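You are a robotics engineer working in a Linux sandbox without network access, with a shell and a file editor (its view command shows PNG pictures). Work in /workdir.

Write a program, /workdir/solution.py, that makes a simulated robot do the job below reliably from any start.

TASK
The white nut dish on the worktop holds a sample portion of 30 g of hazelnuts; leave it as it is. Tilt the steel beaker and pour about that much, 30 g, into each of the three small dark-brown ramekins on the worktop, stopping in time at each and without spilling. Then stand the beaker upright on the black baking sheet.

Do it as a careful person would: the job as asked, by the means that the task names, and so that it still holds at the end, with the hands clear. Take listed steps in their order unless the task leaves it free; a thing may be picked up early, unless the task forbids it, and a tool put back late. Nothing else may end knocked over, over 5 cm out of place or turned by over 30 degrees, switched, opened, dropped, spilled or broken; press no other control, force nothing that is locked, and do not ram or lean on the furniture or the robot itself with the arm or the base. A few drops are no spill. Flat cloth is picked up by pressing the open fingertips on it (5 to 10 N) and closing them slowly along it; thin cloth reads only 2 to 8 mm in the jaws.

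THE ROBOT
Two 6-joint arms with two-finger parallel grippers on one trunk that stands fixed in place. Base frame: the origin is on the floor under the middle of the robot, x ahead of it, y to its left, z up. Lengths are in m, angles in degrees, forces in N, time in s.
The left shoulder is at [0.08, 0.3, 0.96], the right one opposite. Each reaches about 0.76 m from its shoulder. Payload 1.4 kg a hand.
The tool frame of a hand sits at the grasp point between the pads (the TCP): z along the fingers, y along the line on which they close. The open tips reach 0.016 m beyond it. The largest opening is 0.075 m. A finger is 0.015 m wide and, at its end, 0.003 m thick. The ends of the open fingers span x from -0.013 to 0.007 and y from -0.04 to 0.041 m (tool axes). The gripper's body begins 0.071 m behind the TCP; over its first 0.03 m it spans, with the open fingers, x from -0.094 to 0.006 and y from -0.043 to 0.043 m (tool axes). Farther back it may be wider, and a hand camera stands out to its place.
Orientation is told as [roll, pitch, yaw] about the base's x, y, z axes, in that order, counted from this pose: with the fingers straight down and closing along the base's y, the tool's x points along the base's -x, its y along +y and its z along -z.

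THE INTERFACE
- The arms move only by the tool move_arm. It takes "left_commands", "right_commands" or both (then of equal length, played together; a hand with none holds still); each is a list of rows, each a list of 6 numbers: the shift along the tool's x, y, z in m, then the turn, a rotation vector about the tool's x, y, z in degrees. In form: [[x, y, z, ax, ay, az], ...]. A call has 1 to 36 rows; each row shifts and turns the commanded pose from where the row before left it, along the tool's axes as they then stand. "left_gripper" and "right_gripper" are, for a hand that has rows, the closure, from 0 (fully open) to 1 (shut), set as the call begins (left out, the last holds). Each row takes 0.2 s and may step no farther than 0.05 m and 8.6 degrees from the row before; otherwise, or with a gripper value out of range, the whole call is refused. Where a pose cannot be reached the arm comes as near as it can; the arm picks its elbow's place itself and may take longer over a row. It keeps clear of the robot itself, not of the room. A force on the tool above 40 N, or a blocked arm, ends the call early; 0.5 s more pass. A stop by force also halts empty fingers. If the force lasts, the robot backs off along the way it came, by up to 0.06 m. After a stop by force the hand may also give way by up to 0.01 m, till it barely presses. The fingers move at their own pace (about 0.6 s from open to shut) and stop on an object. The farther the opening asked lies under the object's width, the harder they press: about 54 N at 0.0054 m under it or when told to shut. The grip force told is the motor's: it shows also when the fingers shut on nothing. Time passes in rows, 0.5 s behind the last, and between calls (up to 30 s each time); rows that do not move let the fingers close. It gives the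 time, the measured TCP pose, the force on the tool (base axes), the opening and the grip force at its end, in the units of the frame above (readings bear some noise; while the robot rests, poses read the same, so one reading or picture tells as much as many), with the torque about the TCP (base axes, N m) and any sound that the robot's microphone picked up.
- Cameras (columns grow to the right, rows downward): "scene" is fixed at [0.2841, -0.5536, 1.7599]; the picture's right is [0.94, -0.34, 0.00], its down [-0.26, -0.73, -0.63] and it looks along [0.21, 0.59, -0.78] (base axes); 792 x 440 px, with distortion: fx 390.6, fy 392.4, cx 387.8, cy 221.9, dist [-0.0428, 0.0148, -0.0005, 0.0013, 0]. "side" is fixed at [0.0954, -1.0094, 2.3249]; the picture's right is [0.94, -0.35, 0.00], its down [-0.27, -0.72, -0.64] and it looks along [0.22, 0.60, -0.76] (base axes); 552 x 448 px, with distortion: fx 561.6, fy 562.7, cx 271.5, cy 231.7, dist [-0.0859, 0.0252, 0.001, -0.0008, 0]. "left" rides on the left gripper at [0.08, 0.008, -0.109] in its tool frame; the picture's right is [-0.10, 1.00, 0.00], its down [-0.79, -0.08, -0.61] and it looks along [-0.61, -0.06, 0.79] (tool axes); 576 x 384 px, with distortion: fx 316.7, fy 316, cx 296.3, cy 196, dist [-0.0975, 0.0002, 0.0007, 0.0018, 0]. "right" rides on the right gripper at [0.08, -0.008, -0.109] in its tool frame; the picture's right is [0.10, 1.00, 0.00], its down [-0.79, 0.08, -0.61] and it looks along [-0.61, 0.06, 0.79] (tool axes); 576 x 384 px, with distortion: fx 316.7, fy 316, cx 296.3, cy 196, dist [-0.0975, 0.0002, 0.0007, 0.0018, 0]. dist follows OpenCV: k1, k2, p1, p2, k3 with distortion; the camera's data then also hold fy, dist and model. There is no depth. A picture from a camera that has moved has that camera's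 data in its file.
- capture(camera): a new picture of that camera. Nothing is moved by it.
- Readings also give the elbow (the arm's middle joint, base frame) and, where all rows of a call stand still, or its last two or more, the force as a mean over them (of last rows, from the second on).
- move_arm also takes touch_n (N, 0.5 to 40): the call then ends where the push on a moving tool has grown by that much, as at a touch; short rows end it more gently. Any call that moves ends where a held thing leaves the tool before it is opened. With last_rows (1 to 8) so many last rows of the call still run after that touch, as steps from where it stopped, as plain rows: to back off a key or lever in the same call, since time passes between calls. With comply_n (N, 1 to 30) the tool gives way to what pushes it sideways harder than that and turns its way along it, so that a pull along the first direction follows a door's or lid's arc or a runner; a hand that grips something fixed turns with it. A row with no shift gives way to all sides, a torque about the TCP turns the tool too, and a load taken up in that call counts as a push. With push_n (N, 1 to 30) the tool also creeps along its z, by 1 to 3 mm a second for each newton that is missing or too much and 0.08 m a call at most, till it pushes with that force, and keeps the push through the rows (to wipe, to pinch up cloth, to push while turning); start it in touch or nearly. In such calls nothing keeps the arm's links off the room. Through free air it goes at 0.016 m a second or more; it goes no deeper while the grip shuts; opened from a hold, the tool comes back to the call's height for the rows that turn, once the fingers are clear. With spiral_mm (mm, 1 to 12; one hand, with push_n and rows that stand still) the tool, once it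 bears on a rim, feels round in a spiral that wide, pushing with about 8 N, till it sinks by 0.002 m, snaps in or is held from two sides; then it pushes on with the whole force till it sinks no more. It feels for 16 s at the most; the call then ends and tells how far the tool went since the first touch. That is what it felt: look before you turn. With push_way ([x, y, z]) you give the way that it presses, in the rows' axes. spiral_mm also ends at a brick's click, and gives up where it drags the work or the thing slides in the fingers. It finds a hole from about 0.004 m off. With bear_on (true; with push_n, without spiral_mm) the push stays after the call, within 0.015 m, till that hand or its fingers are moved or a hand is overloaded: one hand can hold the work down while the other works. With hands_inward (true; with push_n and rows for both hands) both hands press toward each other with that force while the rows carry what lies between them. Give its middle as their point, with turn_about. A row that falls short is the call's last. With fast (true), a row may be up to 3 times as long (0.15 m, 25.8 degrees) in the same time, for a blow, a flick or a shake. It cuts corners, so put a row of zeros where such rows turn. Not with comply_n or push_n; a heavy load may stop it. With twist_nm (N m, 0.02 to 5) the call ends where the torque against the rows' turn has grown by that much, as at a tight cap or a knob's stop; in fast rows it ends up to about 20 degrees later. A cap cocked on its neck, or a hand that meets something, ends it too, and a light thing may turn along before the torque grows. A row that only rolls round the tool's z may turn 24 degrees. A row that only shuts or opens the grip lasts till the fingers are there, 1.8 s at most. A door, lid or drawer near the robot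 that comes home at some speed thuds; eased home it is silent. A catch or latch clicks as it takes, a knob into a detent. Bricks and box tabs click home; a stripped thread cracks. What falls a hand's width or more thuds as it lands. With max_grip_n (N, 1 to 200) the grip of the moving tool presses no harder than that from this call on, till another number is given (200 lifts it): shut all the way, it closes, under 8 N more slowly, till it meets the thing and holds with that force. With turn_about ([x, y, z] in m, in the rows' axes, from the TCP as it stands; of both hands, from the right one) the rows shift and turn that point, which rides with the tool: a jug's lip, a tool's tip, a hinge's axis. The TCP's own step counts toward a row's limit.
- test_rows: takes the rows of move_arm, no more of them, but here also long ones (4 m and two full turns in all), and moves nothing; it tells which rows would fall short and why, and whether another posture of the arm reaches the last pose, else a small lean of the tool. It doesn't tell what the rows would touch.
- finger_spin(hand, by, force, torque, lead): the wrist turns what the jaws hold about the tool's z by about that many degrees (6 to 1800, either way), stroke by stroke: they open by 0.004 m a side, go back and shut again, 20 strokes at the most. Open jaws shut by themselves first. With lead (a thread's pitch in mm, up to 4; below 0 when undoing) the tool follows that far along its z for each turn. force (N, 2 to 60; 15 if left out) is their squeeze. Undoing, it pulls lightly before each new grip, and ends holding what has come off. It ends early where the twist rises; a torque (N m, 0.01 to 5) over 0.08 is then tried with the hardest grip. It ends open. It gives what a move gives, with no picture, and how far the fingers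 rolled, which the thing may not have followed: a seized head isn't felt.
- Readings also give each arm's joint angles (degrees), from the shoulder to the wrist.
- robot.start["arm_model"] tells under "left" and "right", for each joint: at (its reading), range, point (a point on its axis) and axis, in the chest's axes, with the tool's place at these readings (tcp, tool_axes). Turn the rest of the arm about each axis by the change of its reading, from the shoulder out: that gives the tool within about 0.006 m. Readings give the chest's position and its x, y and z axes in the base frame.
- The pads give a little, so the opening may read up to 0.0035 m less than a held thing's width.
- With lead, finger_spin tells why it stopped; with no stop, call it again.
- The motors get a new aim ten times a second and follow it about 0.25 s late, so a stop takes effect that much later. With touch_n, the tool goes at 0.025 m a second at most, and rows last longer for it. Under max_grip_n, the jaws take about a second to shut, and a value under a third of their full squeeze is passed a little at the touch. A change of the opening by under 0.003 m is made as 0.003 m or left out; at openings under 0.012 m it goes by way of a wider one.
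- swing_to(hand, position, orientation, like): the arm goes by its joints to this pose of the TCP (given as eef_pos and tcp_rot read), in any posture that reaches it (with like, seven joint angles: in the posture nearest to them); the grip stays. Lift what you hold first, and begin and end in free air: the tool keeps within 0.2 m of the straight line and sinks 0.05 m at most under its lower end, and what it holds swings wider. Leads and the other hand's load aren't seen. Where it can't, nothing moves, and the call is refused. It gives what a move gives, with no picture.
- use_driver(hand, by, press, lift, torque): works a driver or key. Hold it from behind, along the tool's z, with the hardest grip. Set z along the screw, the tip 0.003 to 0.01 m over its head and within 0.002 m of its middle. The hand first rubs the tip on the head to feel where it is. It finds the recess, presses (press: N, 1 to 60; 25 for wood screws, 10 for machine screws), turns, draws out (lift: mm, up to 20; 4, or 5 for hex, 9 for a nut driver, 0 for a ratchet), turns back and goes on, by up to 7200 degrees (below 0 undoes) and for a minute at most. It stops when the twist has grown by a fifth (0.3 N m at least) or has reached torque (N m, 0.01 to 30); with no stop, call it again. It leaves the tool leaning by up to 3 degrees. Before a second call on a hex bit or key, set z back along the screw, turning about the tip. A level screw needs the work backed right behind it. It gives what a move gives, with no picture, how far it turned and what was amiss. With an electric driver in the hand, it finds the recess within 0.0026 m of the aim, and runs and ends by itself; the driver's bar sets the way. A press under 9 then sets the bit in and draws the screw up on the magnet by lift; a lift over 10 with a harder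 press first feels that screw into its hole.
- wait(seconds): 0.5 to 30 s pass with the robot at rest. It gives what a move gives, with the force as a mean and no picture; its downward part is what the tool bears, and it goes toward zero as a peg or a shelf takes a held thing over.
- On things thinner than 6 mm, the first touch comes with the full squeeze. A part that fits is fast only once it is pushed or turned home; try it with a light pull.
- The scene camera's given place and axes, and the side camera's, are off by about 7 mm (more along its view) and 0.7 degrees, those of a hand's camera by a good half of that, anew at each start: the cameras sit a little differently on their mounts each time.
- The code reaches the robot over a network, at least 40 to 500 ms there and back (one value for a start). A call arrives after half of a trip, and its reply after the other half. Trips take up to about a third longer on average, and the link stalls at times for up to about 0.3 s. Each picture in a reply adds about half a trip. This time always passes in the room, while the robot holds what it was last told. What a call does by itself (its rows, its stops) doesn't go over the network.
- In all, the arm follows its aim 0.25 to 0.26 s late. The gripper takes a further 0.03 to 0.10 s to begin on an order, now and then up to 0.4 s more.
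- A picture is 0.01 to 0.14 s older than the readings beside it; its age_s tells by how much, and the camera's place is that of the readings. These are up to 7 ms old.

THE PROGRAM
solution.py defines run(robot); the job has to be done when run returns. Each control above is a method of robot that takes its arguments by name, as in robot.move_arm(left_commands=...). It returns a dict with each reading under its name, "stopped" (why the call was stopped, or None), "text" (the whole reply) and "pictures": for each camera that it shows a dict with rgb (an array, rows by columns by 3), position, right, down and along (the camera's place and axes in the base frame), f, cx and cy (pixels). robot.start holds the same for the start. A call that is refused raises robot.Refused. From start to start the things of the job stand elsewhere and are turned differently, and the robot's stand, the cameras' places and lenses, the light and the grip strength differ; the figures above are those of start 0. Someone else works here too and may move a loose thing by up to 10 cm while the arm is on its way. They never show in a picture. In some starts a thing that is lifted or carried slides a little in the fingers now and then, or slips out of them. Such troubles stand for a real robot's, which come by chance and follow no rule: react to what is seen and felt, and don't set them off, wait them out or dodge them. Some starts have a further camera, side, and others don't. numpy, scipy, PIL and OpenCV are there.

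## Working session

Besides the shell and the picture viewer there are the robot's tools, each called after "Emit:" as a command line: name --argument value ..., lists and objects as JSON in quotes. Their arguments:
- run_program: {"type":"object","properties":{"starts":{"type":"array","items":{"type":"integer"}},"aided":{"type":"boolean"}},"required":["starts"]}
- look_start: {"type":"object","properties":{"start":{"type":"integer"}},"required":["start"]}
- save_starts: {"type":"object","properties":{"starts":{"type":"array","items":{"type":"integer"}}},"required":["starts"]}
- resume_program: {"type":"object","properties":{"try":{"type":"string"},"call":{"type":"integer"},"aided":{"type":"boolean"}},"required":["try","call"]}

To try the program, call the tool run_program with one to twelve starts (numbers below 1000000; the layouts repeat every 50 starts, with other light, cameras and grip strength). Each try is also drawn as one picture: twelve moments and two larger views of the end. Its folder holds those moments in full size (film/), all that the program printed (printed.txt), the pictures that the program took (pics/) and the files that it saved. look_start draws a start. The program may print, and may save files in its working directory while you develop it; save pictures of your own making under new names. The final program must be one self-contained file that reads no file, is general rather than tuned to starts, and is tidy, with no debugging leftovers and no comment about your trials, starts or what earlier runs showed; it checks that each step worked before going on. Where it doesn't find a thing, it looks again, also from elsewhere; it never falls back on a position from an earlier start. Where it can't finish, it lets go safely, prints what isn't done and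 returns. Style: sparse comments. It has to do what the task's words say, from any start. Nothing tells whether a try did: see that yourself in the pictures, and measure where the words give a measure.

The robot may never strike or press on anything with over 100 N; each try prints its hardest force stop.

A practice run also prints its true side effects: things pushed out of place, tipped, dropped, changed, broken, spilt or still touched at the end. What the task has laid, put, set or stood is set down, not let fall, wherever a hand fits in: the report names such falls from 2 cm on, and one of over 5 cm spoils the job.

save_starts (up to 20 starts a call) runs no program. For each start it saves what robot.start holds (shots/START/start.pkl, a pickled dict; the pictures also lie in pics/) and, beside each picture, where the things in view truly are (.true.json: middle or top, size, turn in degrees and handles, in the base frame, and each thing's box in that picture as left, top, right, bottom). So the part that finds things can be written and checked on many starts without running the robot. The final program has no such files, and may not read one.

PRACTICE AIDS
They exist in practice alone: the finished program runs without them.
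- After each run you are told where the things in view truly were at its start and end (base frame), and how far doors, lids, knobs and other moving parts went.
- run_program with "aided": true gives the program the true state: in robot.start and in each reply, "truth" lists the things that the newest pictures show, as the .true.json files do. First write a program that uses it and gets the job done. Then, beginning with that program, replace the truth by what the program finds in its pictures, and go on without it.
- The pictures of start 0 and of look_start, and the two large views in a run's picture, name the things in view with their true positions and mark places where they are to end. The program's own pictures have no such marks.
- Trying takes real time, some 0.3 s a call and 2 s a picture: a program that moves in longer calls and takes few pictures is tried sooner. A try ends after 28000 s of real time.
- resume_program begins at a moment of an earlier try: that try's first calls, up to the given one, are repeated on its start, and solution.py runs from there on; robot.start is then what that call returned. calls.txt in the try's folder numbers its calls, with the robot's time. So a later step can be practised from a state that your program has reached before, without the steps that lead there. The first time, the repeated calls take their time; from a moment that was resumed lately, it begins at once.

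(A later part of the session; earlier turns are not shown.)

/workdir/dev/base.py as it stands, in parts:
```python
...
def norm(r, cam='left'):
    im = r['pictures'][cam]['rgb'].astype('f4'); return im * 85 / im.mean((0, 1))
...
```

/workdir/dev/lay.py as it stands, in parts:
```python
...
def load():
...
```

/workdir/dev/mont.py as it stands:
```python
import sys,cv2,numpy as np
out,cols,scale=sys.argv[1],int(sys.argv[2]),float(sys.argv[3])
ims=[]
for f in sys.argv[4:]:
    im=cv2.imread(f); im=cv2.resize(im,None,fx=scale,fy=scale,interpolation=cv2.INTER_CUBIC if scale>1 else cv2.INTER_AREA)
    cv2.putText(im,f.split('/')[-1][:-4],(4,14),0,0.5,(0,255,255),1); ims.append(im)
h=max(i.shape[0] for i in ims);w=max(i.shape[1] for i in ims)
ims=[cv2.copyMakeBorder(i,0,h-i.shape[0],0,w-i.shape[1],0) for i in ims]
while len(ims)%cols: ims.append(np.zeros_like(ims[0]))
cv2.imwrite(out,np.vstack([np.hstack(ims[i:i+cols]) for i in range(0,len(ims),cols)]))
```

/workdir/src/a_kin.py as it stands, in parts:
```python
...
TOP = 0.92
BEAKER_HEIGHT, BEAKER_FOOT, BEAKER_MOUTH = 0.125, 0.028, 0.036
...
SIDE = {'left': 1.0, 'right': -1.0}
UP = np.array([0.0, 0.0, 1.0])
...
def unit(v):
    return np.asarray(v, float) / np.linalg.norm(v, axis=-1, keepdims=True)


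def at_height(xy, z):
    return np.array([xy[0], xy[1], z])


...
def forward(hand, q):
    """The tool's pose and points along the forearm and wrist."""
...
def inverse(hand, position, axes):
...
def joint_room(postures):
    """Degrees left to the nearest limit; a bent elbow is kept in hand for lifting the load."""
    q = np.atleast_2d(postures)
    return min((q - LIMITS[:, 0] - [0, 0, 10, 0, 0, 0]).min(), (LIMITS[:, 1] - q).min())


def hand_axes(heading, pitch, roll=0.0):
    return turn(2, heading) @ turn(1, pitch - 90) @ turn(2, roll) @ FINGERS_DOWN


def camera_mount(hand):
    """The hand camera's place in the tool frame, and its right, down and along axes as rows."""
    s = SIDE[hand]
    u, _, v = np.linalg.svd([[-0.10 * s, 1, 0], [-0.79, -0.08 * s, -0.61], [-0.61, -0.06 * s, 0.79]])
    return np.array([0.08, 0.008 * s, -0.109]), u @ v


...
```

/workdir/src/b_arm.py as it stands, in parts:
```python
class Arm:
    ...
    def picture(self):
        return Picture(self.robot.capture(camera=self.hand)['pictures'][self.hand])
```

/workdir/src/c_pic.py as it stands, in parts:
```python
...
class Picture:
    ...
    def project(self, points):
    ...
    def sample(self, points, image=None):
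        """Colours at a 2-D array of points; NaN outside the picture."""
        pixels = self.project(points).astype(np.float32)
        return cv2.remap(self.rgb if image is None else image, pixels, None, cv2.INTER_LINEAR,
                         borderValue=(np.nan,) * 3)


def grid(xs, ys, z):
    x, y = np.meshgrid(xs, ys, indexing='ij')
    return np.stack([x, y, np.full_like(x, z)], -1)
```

View /workdir/m.png

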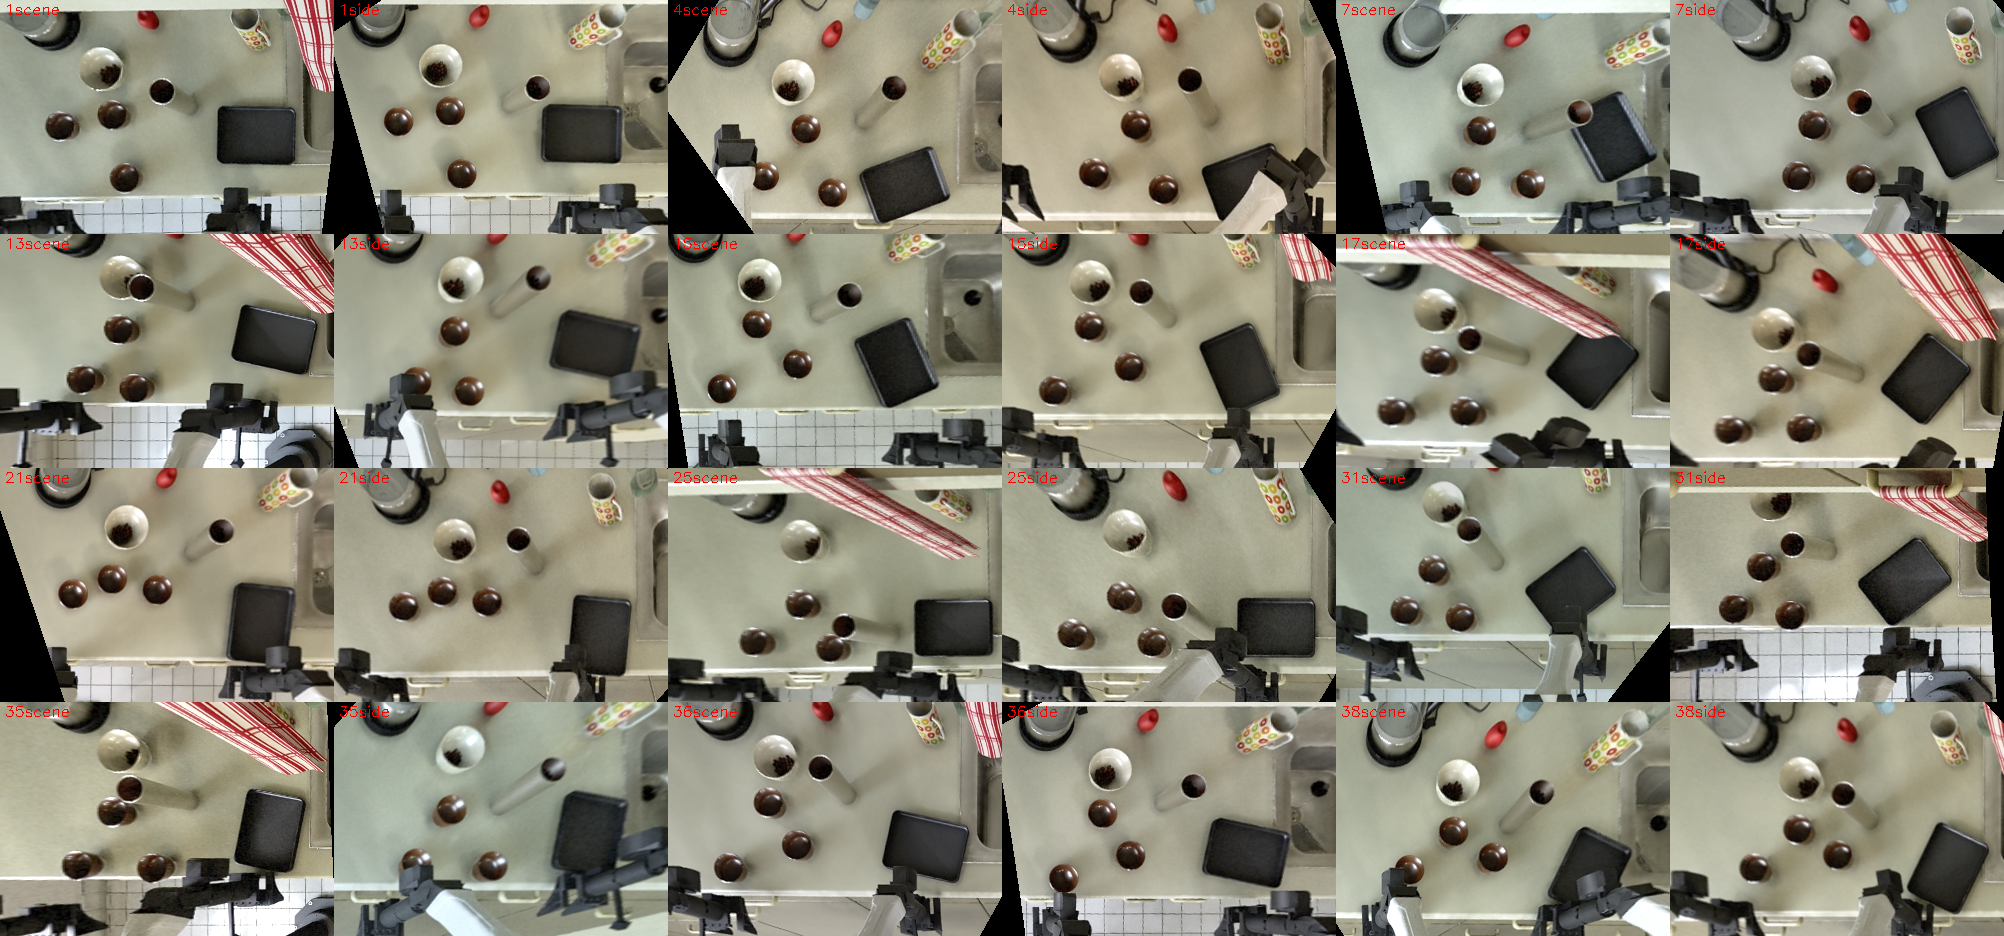

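```bash
cd /workdir/src; cat > d_disc.py <<'E'


def log_grey(rgb):
    """Log of the green and blue light, in which brown things are darkest."""
    return np.log(rgb[..., 1:].mean(-1) + 6)


def disc_scores(picture, xs, ys, z, radius):
    """For each place on a level grid, how fully a dark disc of this radius is outlined there."""
    cell = xs[1] - xs[0]
    grey = log_grey(picture.sample(grid(xs, ys, z)))
    pad = int(radius / cell) + 6
    grey = np.pad(cv2.GaussianBlur(grey, (0, 0), 0.7), pad, constant_values=np.nan)

    def ring(distance, angle):
        i, j = pad + int(round(distance * np.cos(angle))), pad + int(round(distance * np.sin(angle)))
        return grey[i:i + len(xs), j:j + len(ys)]

    r, total = radius / cell, 0
    for angle in np.arange(36) * np.pi / 18:
        step = np.maximum(ring(r + 1, angle), ring(r + 2, angle)) - ring(r - 1.5, angle)
        total = total + np.clip(np.nan_to_num(step) / 0.6, -0.5, 1)
    return total / 36


def fit_rim(picture, centre, radius, slack=0.005):
    """Fits the outline of a dark level disc; its apparent size tells its distance."""
    angles = np.arange(72) * np.pi / 36
    ways = np.stack([np.cos(angles), np.sin(angles), 0 * angles], 1)
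    terms = np.stack([np.ones(72), np.cos(angles), np.sin(angles), np.cos(2 * angles), np.sin(2 * angles)], 1)
    centre, shape = np.array(centre, float), np.array([radius, 0, 0, 0, 0])
    for reach in (slack, slack * 0.6, 0.002):
        offsets = np.arange(-reach - 0.001, reach + 0.001, 0.00025)
        radii = (terms @ shape)[:, None] + offsets
        grey = np.sqrt(picture.sample(centre + radii[..., None] * ways[:, None])[..., 1:].mean(-1))
        rise = np.nan_to_num(grey[:, 8:] - grey[:, :-8])
        found = radii[np.arange(72), rise.argmax(1) + 4]
        clear = rise.max(1) > 0.6
        if clear.sum() < 30:
            return None
        shape = least_squares(lambda s: np.r_[(terms @ s - found)[clear], 0.3 * s[3:]], shape,
                              loss='cauchy', f_scale=0.0005, x_scale=0.001).x
        on_rim = clear & (np.abs(terms @ shape - found) < 0.0012)
        centre[:2] += shape[1:3]
        shape[1:3] = 0
    return centre, shape, on_rim.mean()
E
cd ../dev; cat > z.py <<'E'
import glob,pickle
for f in ('a_kin','c_pic','d_disc'): exec(open(f'../src/{f}.py').read())
np.set_printoptions(precision=1,suppress=True,linewidth=150)
ims=[]
for f in sorted(glob.glob('../runs/013*/snap*right_[lr][oa]*'))+sorted(glob.glob('../runs/010*/snap_0(23|28|31)*'))+[glob.glob(f'../runs/010*/snap_0{k}*')[0] for k in (23,28,31)]+glob.glob('../runs/006*/snap_022*'):
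    r=pickle.load(open(f,'rb')); P=Picture(list(r['pictures'].values())[0])
    name,z,rad=('steel beaker',1.045,.034) if 'look' in f else ('ramekin',.961,.044)
    T=min([t for t in r['truth'] if t['name']==name],key=lambda t:np.linalg.norm(t['centre']-P.eye-[.08,.08,0])); c=np.array(T['centre'])
    xs,ys=c[0]+np.arange(-.12,.12,.002),c[1]+np.arange(-.12,.12,.002)
    S=np.array([disc_scores(P,xs,ys,z,rad*k) for k in (.88,.94,1,1.06,1.12)]); k,i,j=np.unravel_index(S.argmax(),S.shape)
    cc,sh,q=fit_rim(P,[xs[i],ys[j],z],rad*(.88+.06*k))
    d=cc-P.eye; az=np.arctan2(d[1],d[0]); el=np.degrees(np.arctan2(-d[2],np.hypot(*d[:2])))
    e=(sh[3]+1j*sh[4]); ev=e*np.exp(-2j*az); ey=e*np.exp(-2j*np.radians(T['yaw']))
    across=sh[0]-ev.real
    pos=P.eye+d*rad/across
    print(f[8:18],f[-12:-4],'score %.2f q %.2f'%(S.max(),q),'el %.0f'%el,'r %.1f across %.1f'%(sh[0]*1e3,across*1e3),'ell view %.1f %.1f'%(ev.real*1e3,ev.imag*1e3),'obj %.1f %.1f'%(ey.real*1e3,ey.imag*1e3),'yaw-az %.0f'%((T['yaw']-np.degrees(az))%180),'plane err',(cc-c)[:2]*1e3,'3d err',(pos-[c[0],c[1],z])*1e3)
    m=np.nan_to_num(P.sample(grid(cc[0]+np.arange(-.06,.06,.0004),cc[1]+np.arange(-.06,.06,.0004),z))); m=(np.clip(m/200,0,1)**.6*255).astype('u1')[:,:,::-1].copy()
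    for a in np.arange(0,6.28,.15):
        rr=sh[0]+sh[3]*np.cos(2*a)+sh[4]*np.sin(2*a); cv2.circle(m,(int(150+rr*np.sin(a)/.0004),int(150+rr*np.cos(a)/.0004)),1,(0,255,0),-1)
    ims.append(m[:300,:300])
while len(ims)%7: ims.append(ims[0]*0)
cv2.imwrite('../m.png',np.vstack([np.hstack(ims[i:i+7]) for i in range(0,len(ims),7)]))
E
python3 z.py
```

```text
013_start3 ght_look score 1.00 q 1.00 el 47 r 33.0 across 32.6 ell view 0.4 0.2 obj 0.4 0.2 yaw-az 1 plane err [6.9 0.6] 3d err [11.3  5.1 -6.6]
013_start3 ght_ram0 score 0.94 q 0.94 el 39 r 45.1 across 44.9 ell view 0.2 0.8 obj -0.7 -0.5 yaw-az 111 plane err [7. 6.] 3d err [6.  2.7 2.8]
013_start3 ght_ram1 score 0.86 q 0.74 el 42 r 37.0 across 41.4 ell view -4.4 1.3 obj 1.6 -4.3 yaw-az 117 plane err [ 4.3 -8.1] 3d err [ 7.6  0.7 -8.4]Traceback (most recent call last):
  File "/workdir/dev/z.py", line 11, in <module>
    cc,sh,q=fit_rim(P,[xs[i],ys[j],z],rad*(.88+.06*k))
    ^^^^^^^
TypeError: cannot unpack non-iterable NoneType object
```

View /workdir/m.png

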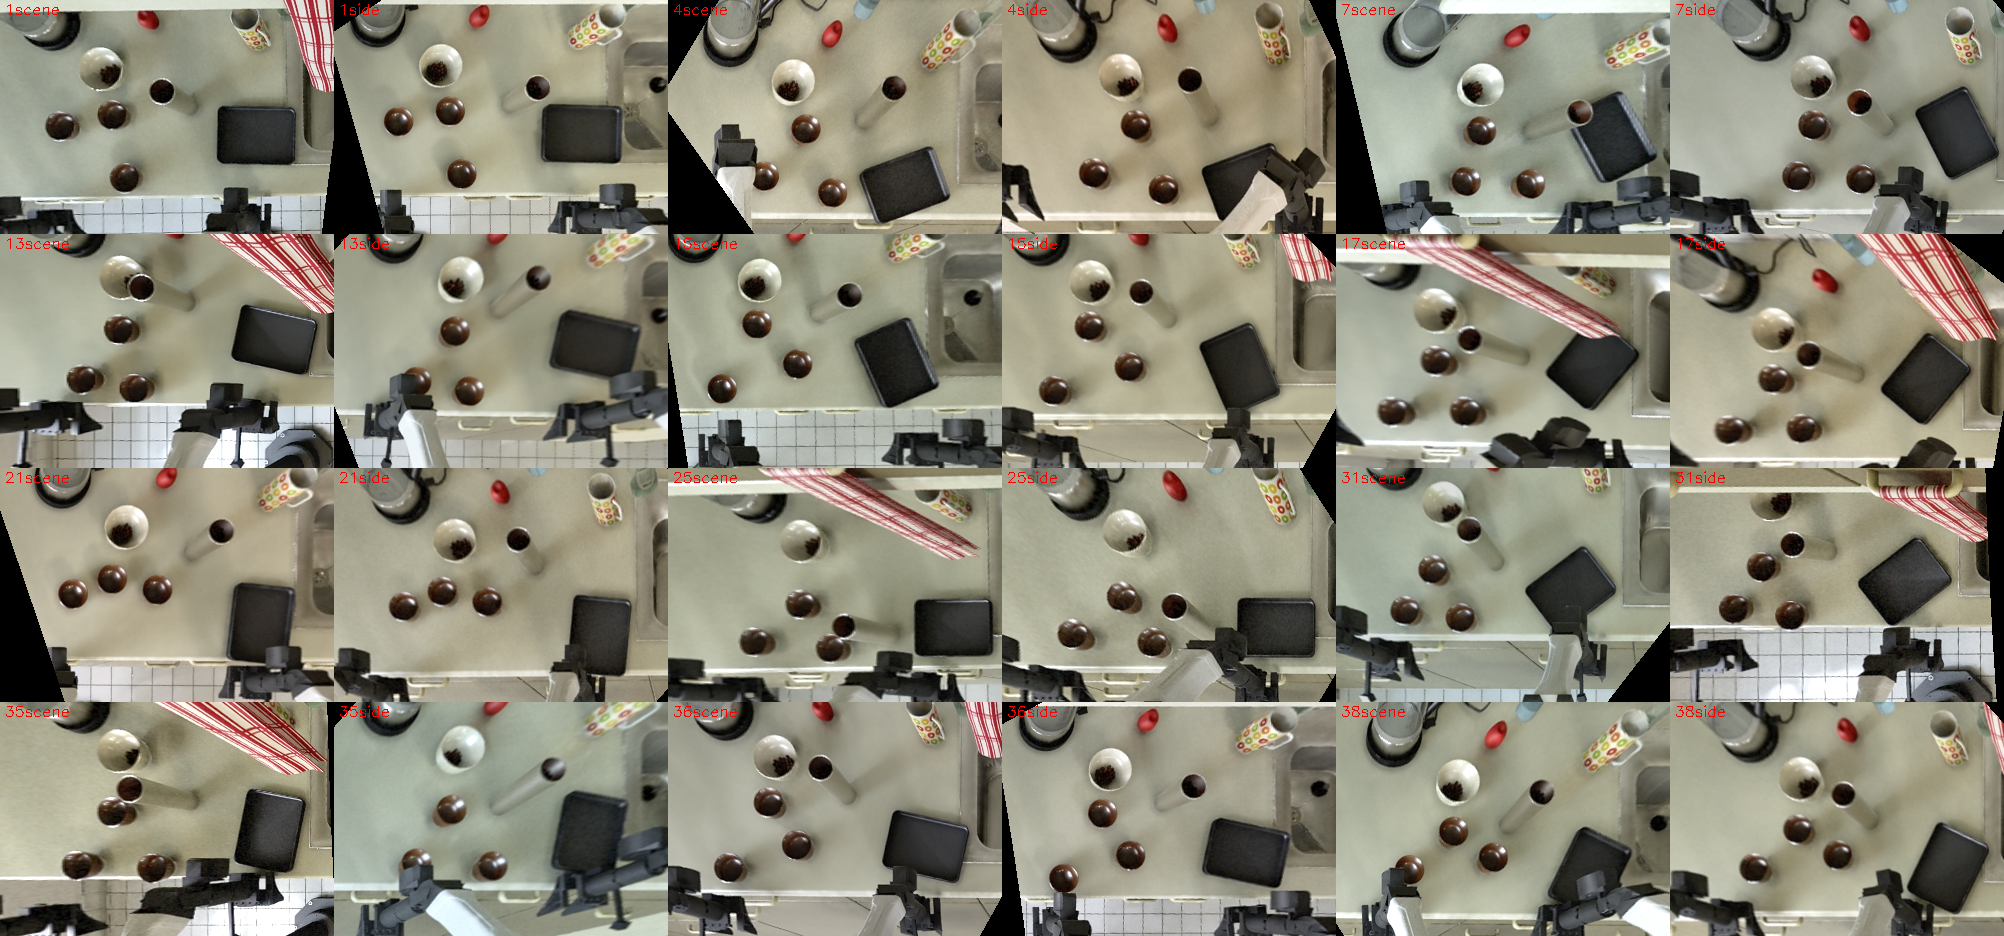

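```bash
cd /workdir/dev; sed -i "s/key=lambda t:np.linalg.norm(t\['centre'\]-P.eye-\[.08,.08,0\])/key=lambda t:np.linalg.norm(P.project(t['centre'])-[480,130])/; s/^    cc,sh,q=fit_rim(\(.*\))$/    o=fit_rim(\1)\n    if o is None: print(f,'none'); continue\n    cc,sh,q=o/" z.py; python3 z.py
```

```text
013_start3 ght_look score 1.00 q 1.00 el 47 r 33.0 across 32.6 ell view 0.4 0.2 obj 0.4 0.2 yaw-az 1 plane err [6.9 0.6] 3d err [11.3  5.1 -6.6]
013_start3 ght_ram0 score 0.94 q 0.94 el 39 r 45.1 across 44.9 ell view 0.2 0.8 obj -0.7 -0.5 yaw-az 111 plane err [7. 6.] 3d err [6.  2.7 2.8]
013_start3 ght_ram1 score 0.86 q 0.74 el 42 r 37.0 across 41.4 ell view -4.4 1.3 obj 1.6 -4.3 yaw-az 117 plane err [ 4.3 -8.1] 3d err [ 7.6  0.7 -8.4]
013_start3 ght_ram2 score 0.92 q 0.88 el 40 r 45.6 across 44.3 ell view 1.3 0.2 obj -1.3 0.0 yaw-az 96 plane err [ 4.2 11.6] 3d err [ 4.1 10.3  1. ]
013_start4 ght_look score 1.00 q 1.00 el 49 r 30.5 across 31.2 ell view -0.7 -0.3 obj -0.7 -0.3 yaw-az 178 plane err [ -2.8 -11.9] 3d err [  6.8  -4.5 -14.2]
013_start4 ght_ram0 score 0.87 q 0.82 el 44 r 39.6 across 40.3 ell view -0.7 0.0 obj 0.6 0.3 yaw-az 75 plane err [  4.1 -18.3] 3d err [  8.1  -6.2 -12.5]
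013_start4 ght_ram1 score 0.87 q 0.69 el 43 r 39.2 across 39.2 ell view -0.0 -0.2 obj 0.2 -0.0 yaw-az 137 plane err [  4.  -16.4] 3d err [ 10.6  -0.5 -16.1]
013_start4 ght_ram2 score 0.95 q 0.96 el 43 r 42.0 across 43.6 ell view -1.6 0.3 obj 1.1 -1.2 yaw-az 108 plane err [ 12.5 -15.9] 3d err [ 12.6 -14.8  -1.1]
013_start6 ght_look score 1.00 q 1.00 el 48 r 33.9 across 34.2 ell view -0.2 -0.9 obj 0.8 0.4 yaw-az 114 plane err [ 5.3 -3.1] 3d err [ 4.8 -3.7  0.9]
013_start6 ght_ram0 score 0.95 q 0.92 el 41 r 45.1 across 46.2 ell view -1.1 -0.8 obj -0.1 -1.4 yaw-az 157 plane err [ 6.6 -0.8] 3d err [ 4.7 -8.   6.4]
013_start6 ght_ram1 score 0.86 q 0.89 el 41 r 45.7 across 46.7 ell view -1.0 -0.8 obj 1.2 0.3 yaw-az 101 plane err [ 8.1 -2.4] 3d err [  5.6 -10.8   7.7]
013_start6 ght_ram2 score 0.92 q 0.79 el 40 r 47.6 across 47.0 ell view 0.6 -0.5 obj -0.2 0.7 yaw-az 104 plane err [7.6 5.1] 3d err [ 8.  -4.7  8.4]
013_start7 ght_look score 1.00 q 1.00 el 43 r 40.7 across 39.5 ell view 1.2 -2.2 obj -0.3 -2.5 yaw-az 17 plane err [21.4 20.3] 3d err [ 3.4  4.2 22.4]
013_start7 ght_ram0 score 0.79 q 0.57 el 35 r 50.6 across 51.8 ell view -1.2 -0.1 obj -1.0 0.6 yaw-az 19 plane err [14.7 34.4] 3d err [ 2.5  7.9 20.5]
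013_start7 ght_ram1 score 0.79 q 0.65 el 34 r 51.7 across 49.0 ell view 2.8 -2.4 obj -2.3 -2.8 yaw-az 45 plane err [11.2 47. ] 3d err [ 4.6 27.4 13.8]
013_start7 ght_ram2 score 0.70 q 0.61 el 33 r 50.3 across 49.4 ell view 0.9 1.2 obj -0.3 -1.4 yaw-az 77 plane err [ 1.3 48.9] 3d err [-0.9 26.4 14.8]
010_start0 eft_away score 0.86 q 0.71 el 61 r 41.7 across 43.9 ell view -2.2 2.2 obj -0.2 -3.1 yaw-az 114 plane err [ 4.2 -0.5] 3d err [ 4.3 -0.6 -0.4]
010_start0 left_top score 0.86 q 0.76 el 74 r 45.7 across 46.3 ell view -0.6 1.9 obj 1.5 1.2 yaw-az 34 plane err [ 5.2 -2.7] 3d err [ 3.1 -3.8  8.3]
010_start0 eft_near score 0.85 q 0.65 el 73 r 42.6 across 40.8 ell view 1.9 -0.5 obj 1.0 -1.7 yaw-az 22 plane err [4.4 2. ] 3d err [  7.2   4.4 -11.7]
006_start0 left_top score 0.88 q 0.76 el 74 r 45.2 across 45.9 ell view -0.7 1.0 obj 0.8 0.9 yaw-az 37 plane err [ 5.1 -3.8] 3d err [ 3.3 -4.7  7. ]
```

View /workdir/m.png

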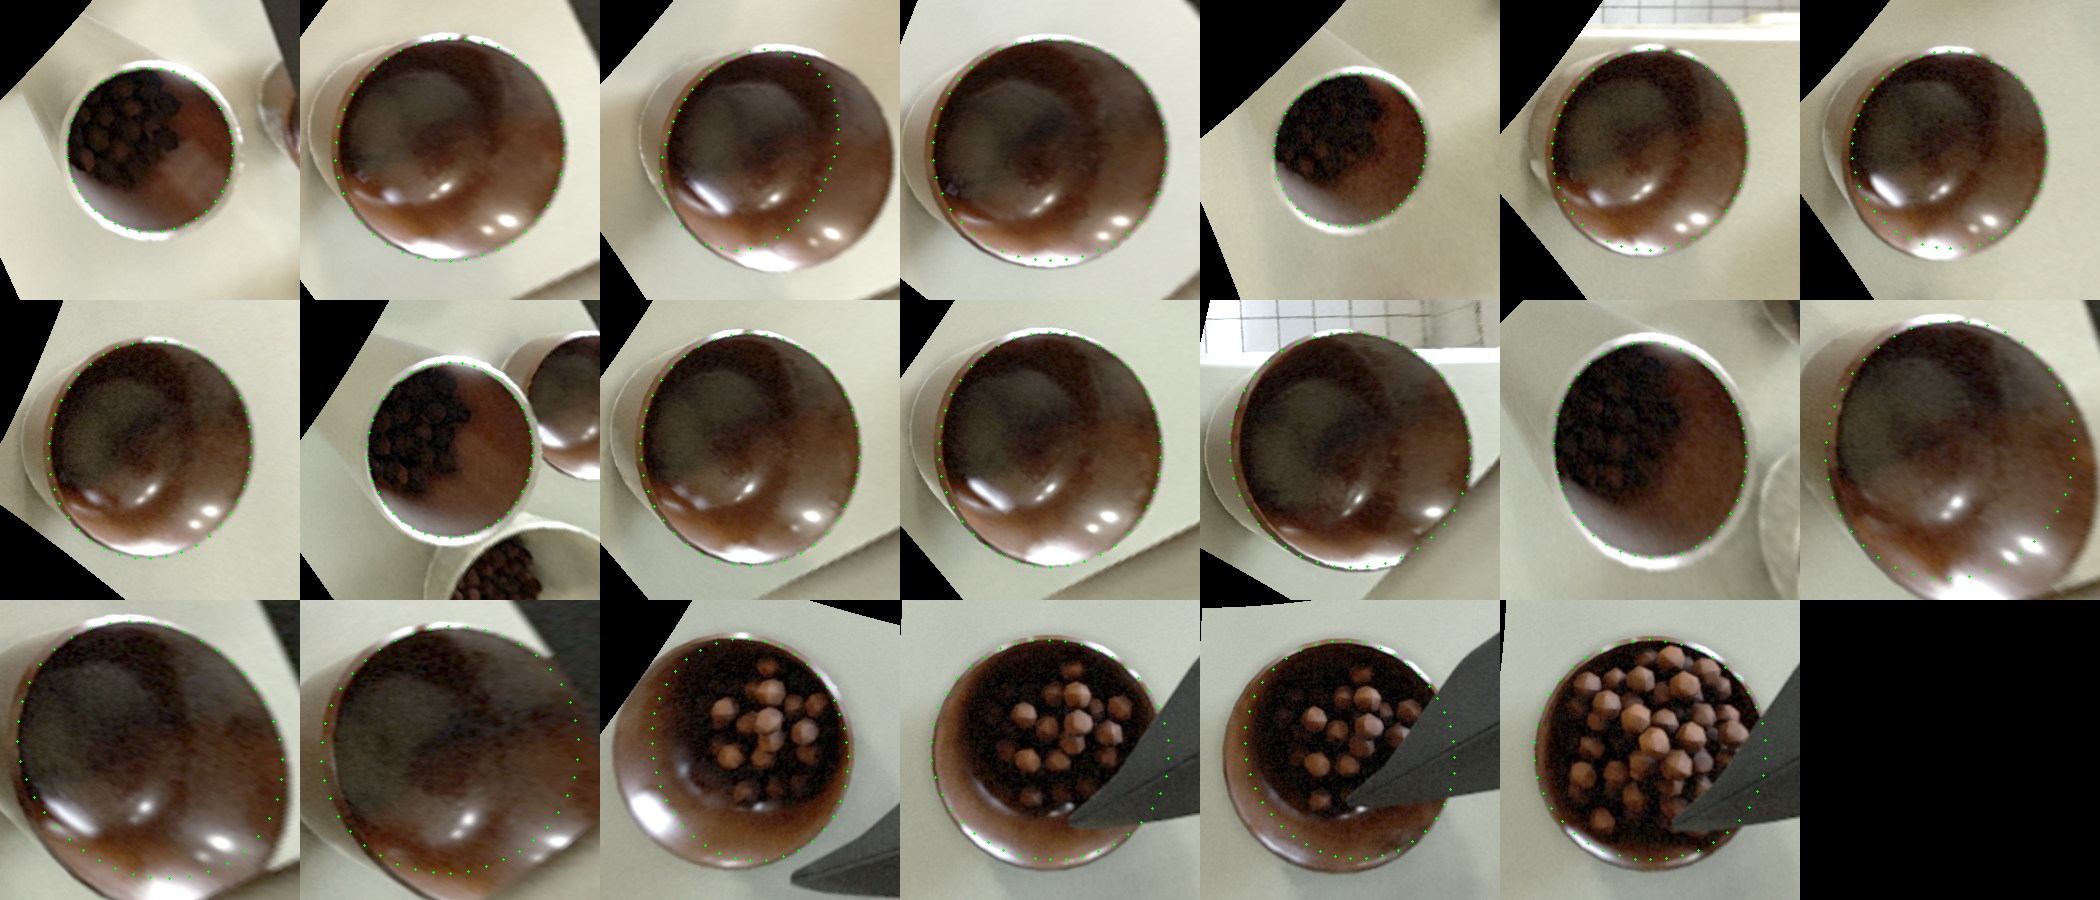

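```bash
cd /workdir/src; cat > d_disc.py <<'E'


def worktop_colour(picture, place, span=0.15):
    offsets = np.linspace(-span, span, 60)
    colours = picture.sample(grid(place[0] + offsets, place[1] + offsets, TOP)).reshape(-1, 3)
    colours = colours[np.isfinite(colours[:, 0])]
    if len(colours) < 50:
        return np.median(picture.rgb, (0, 1))
    return np.median(colours[colours[:, 1] > 0.5 * np.percentile(colours[:, 1], 80)], 0)


def tones(picture, place):
    """An image of three layers: dark-or-brown (0 to 1), and darkness and redness against the worktop."""
    ratio = np.log((picture.rgb / worktop_colour(picture, place) + 0.05) / 1.05).astype(np.float32)
    dark, red = -ratio.mean(-1), cv2.GaussianBlur(ratio[..., 0] - ratio[..., 1:].mean(-1), (0, 0), 0.7)
    return np.dstack([np.tanh(np.maximum(dark - 0.15, 0) + np.maximum(red, 0) / 0.4), dark, red])


def disc_scores(layer, radius):
    """For each cell, how fully the layer falls off at this radius (in cells) around it."""
    pad = int(radius) + 6
    padded = np.pad(layer, pad, constant_values=np.nan)

    def ring(distance, angle):
        i, j = pad + int(round(distance * np.cos(angle))), pad + int(round(distance * np.sin(angle)))
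        return padded[i:i + layer.shape[0], j:j + layer.shape[1]]

    return np.mean([np.nan_to_num(ring(radius - 1.7, a) - np.minimum(ring(radius + 1, a), ring(radius + 2, a)))
                    for a in np.arange(36) * np.pi / 18], 0)


class Rim:
    """A level rim as one picture shows it: an ellipse in the plane where it was sought."""
    ANGLES = np.arange(72) * np.pi / 36
    WAYS = np.stack([np.cos(ANGLES), np.sin(ANGLES), 0 * ANGLES], 1)
    TERMS = np.stack([ANGLES * 0 + 1, np.cos(ANGLES), np.sin(ANGLES), np.cos(2 * ANGLES), np.sin(2 * ANGLES)], 1)

    def __init__(self, picture, layers, middle, size, radius):
        self.picture, self.middle = picture, np.array(middle, float)
        self.shape = np.array([size, 0, 0, 0, 0])
        for spread in (0.07, 0.015):
            self.fit(layers, spread * size)
        ray = self.middle - picture.eye
        heading = 2 * np.arctan2(ray[1], ray[0])
        across = self.shape[0] - self.shape[3] * np.cos(heading) - self.shape[4] * np.sin(heading)
        self.place = picture.eye + ray * radius / across

    def fit(self, layers, spread):
        radii = self.shape[0] * np.arange(0.6, 1.4, 0.005)
        seen = self.picture.sample(self.middle + radii[:, None] * self.WAYS[:, None], layers)
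        fall = np.nan_to_num(np.roll(seen, 4, 1) - np.roll(seen, -4, 1))
        edge = np.clip(fall[..., 0] / 0.4, 0, 1) + 0.5 * np.clip(fall[..., 1] / 0.6 - 0.2, 0, 1)
        edge[:, :4] = edge[:, -4:] = 0

        def cells(shapes):
            return np.clip(np.rint((shapes @ self.TERMS.T - radii[0]) / (radii[1] - radii[0])), 6, 153).astype(int)

        dice, rows = np.random.default_rng(0), np.arange(72)
        for narrowing in (1, 0.5, 0.25):
            shapes = self.shape + dice.normal(size=(6000, 5)) * spread * narrowing * [1, 1, 1, 0.5, 0.5]
            soft = cv2.GaussianBlur(edge, (0, 1), 1 + 3 * narrowing)
            self.shape = shapes[soft[rows, cells(shapes)].sum(1).argmax()]
        window = cells(self.shape)[:, None] + np.arange(-6, 7)
        weights = edge[rows[:, None], window] ** 2 + 1e-6
        found, clear = (weights * radii[window]).sum(1) / weights.sum(1), np.minimum(weights.max(1), 1)
        self.shape = least_squares(lambda s: np.r_[(self.TERMS @ s - found) * clear, 0.3 * s[3:]], self.shape,
                                   loss='cauchy', f_scale=0.0005, x_scale=0.001).x
        self.quality = np.mean((clear > 0.25) & (np.abs(self.TERMS @ self.shape - found) < 0.0012))
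        self.middle[:2] += self.shape[1:3]
        self.shape[1:3] = 0


def find_rim(picture, place, radius, span=0.13):
    """The dark round opening near a place, for a camera whose own place is only roughly known."""
    layers = tones(picture, place)
    offsets = np.arange(-span, span, 0.002)
    layer = picture.sample(grid(place[0] + offsets, place[1] + offsets, place[2]), layers)[..., 0]
    sizes = radius * np.arange(0.82, 1.27, 0.05)
    scores = np.array([disc_scores(layer, size / 0.002) for size in sizes]) - 1.5 * np.hypot(*np.meshgrid(offsets, offsets))
    k, i, j = np.unravel_index(scores.argmax(), scores.shape)
    rim = Rim(picture, layers, place + np.array([offsets[i], offsets[j], 0]), sizes[k], radius)
    return rim if rim.quality > 0.55 else None
E
cd ../dev; cat > z.py <<'E'
import glob,pickle,time
for f in ('a_kin','c_pic','d_disc'): exec(open(f'../src/{f}.py').read())
np.set_printoptions(precision=1,suppress=True,linewidth=150)
ims=[]
for f in sorted(glob.glob('../runs/013*/snap*right_[lr][oa]*'))+[glob.glob(f'../runs/010*/snap_0{k}*')[0] for k in (23,28,31)]+glob.glob('../runs/006*/snap_022*'):
    r=pickle.load(open(f,'rb')); P=Picture(list(r['pictures'].values())[0])
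    name,z,rad=('steel beaker',1.045,.034) if 'look' in f else ('ramekin',.961,.044)
    T=min([t for t in r['truth'] if t['name']==name],key=lambda t:np.linalg.norm(P.project(t['centre'])-[480,130])); c=np.array(T['centre'])
    t=time.time(); R=find_rim(P,at_height(c,z),rad); t=time.time()-t
    if R is None: print(f,'none'); continue
    cc,sh=R.middle,R.shape
    d=cc-P.eye; az=np.arctan2(d[1],d[0]); el=np.degrees(np.arctan2(-d[2],np.hypot(*d[:2])))
    e=(sh[3]+1j*sh[4]); ev=e*np.exp(-2j*az); ey=e*np.exp(-2j*np.radians(T['yaw']))
    print(f[8:18],f[-8:-4],'t %.2f q %.2f'%(t,R.quality),'el %.0f'%el,'r %.1f'%(sh[0]*1e3),'ell view %.1f %.1f'%(ev.real*1e3,ev.imag*1e3),'obj %.1f %.1f'%(ey.real*1e3,ey.imag*1e3),'yaw-az %.0f'%((T['yaw']-np.degrees(az))%180),'3d err',(R.place-[c[0],c[1],z])*1e3)
    m=np.nan_to_num(P.sample(grid(cc[0]+np.arange(-.06,.06,.0006),cc[1]+np.arange(-.06,.06,.0006),z))); m=(np.clip(m/200,0,1)**.6*255).astype('u1')[:,:,::-1].copy()
    for a in np.arange(0,6.28,.15):
        rr=sh[0]+sh[3]*np.cos(2*a)+sh[4]*np.sin(2*a); cv2.circle(m,(int(100+rr*np.sin(a)/.0006),int(100+rr*np.cos(a)/.0006)),1,(0,255,0),-1)
    ims.append(m[:200,:200])
while len(ims)%7: ims.append(ims[0]*0)
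cv2.imwrite('../m.png',np.vstack([np.hstack(ims[i:i+7]) for i in range(0,len(ims),7)]))
E
python3 z.py
```

```text
013_start3 look t 0.49 q 1.00 el 47 r 33.1 ell view 0.7 0.5 obj 0.7 0.4 yaw-az 1 3d err [11.9  5.8 -7.5]
013_start3 ram0 t 0.27 q 0.89 el 39 r 45.7 ell view 1.4 0.6 obj -1.4 0.5 yaw-az 110 3d err [5.9 3.8 1. ]
013_start3 ram1 t 0.14 q 0.88 el 40 r 45.9 ell view 1.4 0.8 obj -1.5 0.6 yaw-az 117 3d err [7.5 0.8 1.3]
013_start3 ram2 t 0.16 q 0.93 el 40 r 47.5 ell view 1.5 0.3 obj -1.5 -0.0 yaw-az 96 3d err [5.  2.5 6.1]
013_start4 look t 0.19 q 0.99 el 49 r 30.4 ell view -0.5 0.1 obj -0.5 0.1 yaw-az 178 3d err [  7.7  -3.6 -15.6]
013_start4 ram0 t 0.21 q 0.93 el 45 r 41.1 ell view -0.7 0.3 obj 0.7 0.1 yaw-az 76 3d err [  7.2 -13.3  -7.1]
013_start4 ram1 t 0.23 q 0.90 el 43 r 41.2 ell view -1.2 0.6 obj -0.8 -1.1 yaw-az 138 3d err [  8.6 -13.5  -5. ]
013_start4 ram2 t 0.16 q 0.90 el 44 r 42.8 ell view -0.7 -0.1 obj 0.6 -0.3 yaw-az 108 3d err [ 11.9 -15.4  -1.6]
013_start6 look t 0.20 q 1.00 el 48 r 33.9 ell view -0.0 -0.6 obj 0.4 0.4 yaw-az 114 3d err [ 5.5 -2.7 -0.3]
013_start6 ram0 t 0.19 q 0.94 el 41 r 45.8 ell view -0.1 -0.8 obj 0.5 -0.7 yaw-az 157 3d err [ 4.3 -8.2  5.6]
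013_start6 ram1 t 0.20 q 0.90 el 41 r 46.4 ell view 0.1 -0.8 obj 0.2 0.8 yaw-az 101 3d err [  5.4 -10.7   6.7]
013_start6 ram2 t 0.23 q 0.83 el 40 r 48.3 ell view 0.0 -1.4 obj 0.6 1.2 yaw-az 104 3d err [ 8.8 -8.  11.5]
013_start7 look t 0.30 q 1.00 el 43 r 40.7 ell view 1.4 -1.8 obj 0.1 -2.2 yaw-az 17 3d err [ 3.7  4.7 21.9]
013_start7 ram0 t 0.35 q 0.76 el 34 r 56.0 ell view 1.7 -3.6 obj -1.0 -3.8 yaw-az 20 3d err [ 5.   5.1 25.8]
013_start7 ram1 t 0.27 q 0.76 el 34 r 57.1 ell view 2.0 -3.7 obj -3.8 -1.8 yaw-az 47 3d err [ 3.8  7.8 27.5]
013_start7 ram2 t 0.16 q 0.60 el 32 r 55.5 ell view 0.9 -1.9 obj -1.6 1.4 yaw-az 78 3d err [ 2.2 13.2 26.2]
010_start0 away t 0.17 q 0.90 el 59 r 47.3 ell view -0.0 -0.6 obj 0.5 0.3 yaw-az 116 3d err [ 1.2 -2.  12.2]
010_start0 _top t 0.22 q 0.86 el 73 r 46.8 ell view 0.0 -0.0 obj -0.0 -0.0 yaw-az 36 3d err [ 4.5 -5.2  9.9]
010_start0 near t 0.14 q 0.86 el 73 r 46.6 ell view 0.0 -0.0 obj 0.0 -0.1 yaw-az 29 3d err [ 5.4 -4.3  8.1]
006_start0 _top t 0.17 q 0.86 el 74 r 46.7 ell view 0.0 -0.1 obj -0.1 -0.1 yaw-az 38 3d err [ 4.6 -5.   9.6]
```

```bash
cd /workdir/src; cat > e_plan.py <<'E'


# Planning.

GRIP_PITCH, GRIP_HEIGHT = 17.0, 0.088
LIP_ABOVE_RIM, LIP_BEFORE_MIDDLE = 0.032, 0.012


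class Grip:
    """Where the beaker's mouth and axis lie in the tool frame."""

    def __init__(self, pitch=GRIP_PITCH, height=GRIP_HEIGHT, beyond=0.0):
        axes = hand_axes(0, pitch)
        self.pitch, self.height, self.beyond = pitch, height, beyond
        self.axis = axes.T @ UP
        self.mouth = axes.T @ [beyond, 0, BEAKER_HEIGHT - height]

    def tilt(self, hand, q):
        return np.degrees(np.arccos((forward(hand, q)[1] @ self.axis)[..., 2]))

    def rolled(self, hand, q, tilt):
        """The posture with only its last joint changed so that the beaker has this tilt."""
        rolls = np.arange(30.0, 150.0)
        postures = np.tile(q, (len(rolls), 1))
        postures[:, 5] = -SIDE[hand] * rolls
        return np.r_[q[:5], -SIDE[hand] * np.interp(tilt, self.tilt(hand, postures), rolls)]


def looking_posture(hand, target, heading, pitch, roll, distance):
    """Rolls the hand so that its camera looks down at the target, past the fingers and what they hold."""
    eye, camera = camera_mount(hand)
    axes = hand_axes(heading, pitch, -SIDE[hand] * roll)
    ray = unit(np.array([-SIDE[hand] * 0.66, -0.2, 1]) @ camera)
    return inverse(hand, target - axes @ (eye + distance * ray), axes)


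def pouring_posture(hand, grip, rim, heading, pitch, tilt):
    g, p = np.radians([grip.pitch, pitch])
    roll = np.degrees(np.arccos((np.cos(np.radians(tilt)) - np.sin(g) * np.sin(p)) / (np.cos(g) * np.cos(p))))
    axes = hand_axes(heading, pitch, -SIDE[hand] * roll)
    axis = axes @ grip.axis
    lip = rim + LIP_ABOVE_RIM * UP - LIP_BEFORE_MIDDLE * unit(axis * [1, 1, 0])
    return inverse(hand, lip + BEAKER_MOUTH * unit(UP - axis[2] * axis) - axes @ grip.mouth, axes)
E
cd ../dev; cat > z.py <<'E'
for f in ('a_kin','e_plan'): exec(open(f'../src/{f}.py').read())
np.set_printoptions(precision=0,suppress=True,linewidth=150)
G=Grip(); h='right'
for r in (.35,.42,.5,.6,.65,.68,.70,.72,.73,.74,.75):
    c=np.array([.06+r,-.3,.961]); out=[]
    for P in (4,8,12,18):
        best=None
        for eta in range(-60,31,5):
            q=pouring_posture(h,G,c,eta,P,105)
            if joint_room(q*[1,1,1,1,1,0])<0: continue
            q[5]=116; t=G.tilt(h,q)
            if best is None or t>best[0]: best=(t,eta,q,forward(h,q)[2][:,2].min())
        out.append('P%d -'%P if best is None else 'P%d max %.0f eta %d low %.3f'%(P,best[0],best[1],best[3]))
    v=[(P,ro) for P in (15,22,28,35) for ro in (90,) if max(joint_room(looking_posture(h,c-.01*UP,e,P,ro,.22)) for e in (-20,-10,0,10))>0]
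    print(r,' | '.join(out),v[-1:] )
E
python3 z.py
```

```text
0.35 P4 max 135 eta -55 low 1.066 | P8 max 155 eta -60 low 1.069 | P12 max 150 eta -60 low 1.074 | P18 max 145 eta -55 low 1.097 [(35, 90)]
0.42 P4 max 136 eta -60 low 1.068 | P8 max 147 eta -60 low 1.083 | P12 max 149 eta -60 low 1.087 | P18 max 145 eta -60 low 1.095 [(35, 90)]
0.5 P4 max 130 eta -60 low 1.059 | P8 max 140 eta -60 low 1.087 | P12 max 144 eta -60 low 1.093 | P18 max 143 eta -60 low 1.101 [(35, 90)]
0.6 P4 max 126 eta -60 low 1.055 | P8 max 135 eta -60 low 1.081 | P12 max 140 eta -60 low 1.097 | P18 max 141 eta -60 low 1.105 [(35, 90)]
0.65 P4 max 126 eta -60 low 1.054 | P8 max 129 eta -55 low 1.073 | P12 max 129 eta -50 low 1.088 | P18 max 128 eta -45 low 1.110 [(28, 90)]
0.68 P4 max 120 eta -50 low 1.047 | P8 max 123 eta -45 low 1.065 | P12 max 125 eta -45 low 1.083 | P18 max 122 eta -35 low 1.103 [(28, 90)]
0.7 P4 max 118 eta -40 low 1.044 | P8 max 121 eta -40 low 1.063 | P12 max 120 eta -35 low 1.078 | P18 max 119 eta -30 low 1.101 [(22, 90)]
0.72 P4 max 116 eta -30 low 1.043 | P8 max 118 eta -30 low 1.060 | P12 max 117 eta -25 low 1.075 | P18 max 113 eta -15 low 1.097 [(22, 90)]
0.73 P4 max 116 eta -25 low 1.042 | P8 max 115 eta -20 low 1.058 | P12 max 115 eta -20 low 1.074 | P18 max 110 eta -5 low 1.096 [(15, 90)]
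0.74 P4 max 115 eta -20 low 1.042 | P8 max 115 eta -15 low 1.058 | P12 max 113 eta -10 low 1.073 | P18 - [(15, 90)]
0.75 P4 max 114 eta -10 low 1.041 | P8 max 112 eta 0 low 1.057 | P12 - | P18 - [(15, 90)]
```

```bash
cd /workdir; ls runs/013_start4/film; python3 dev/mont.py m.png 2 0.8 $(for s in 3 4 6 7; do ls runs/013_start$s/film/11*; done)
```

```text
00_0s.png
01_3s.png
02_3s.png
03_11s.png
04_16s.png
05_16s.png
06_23s.png
07_23s.png
08_31s.png
09_40s.png
10_40s.png
11_40s.png
```

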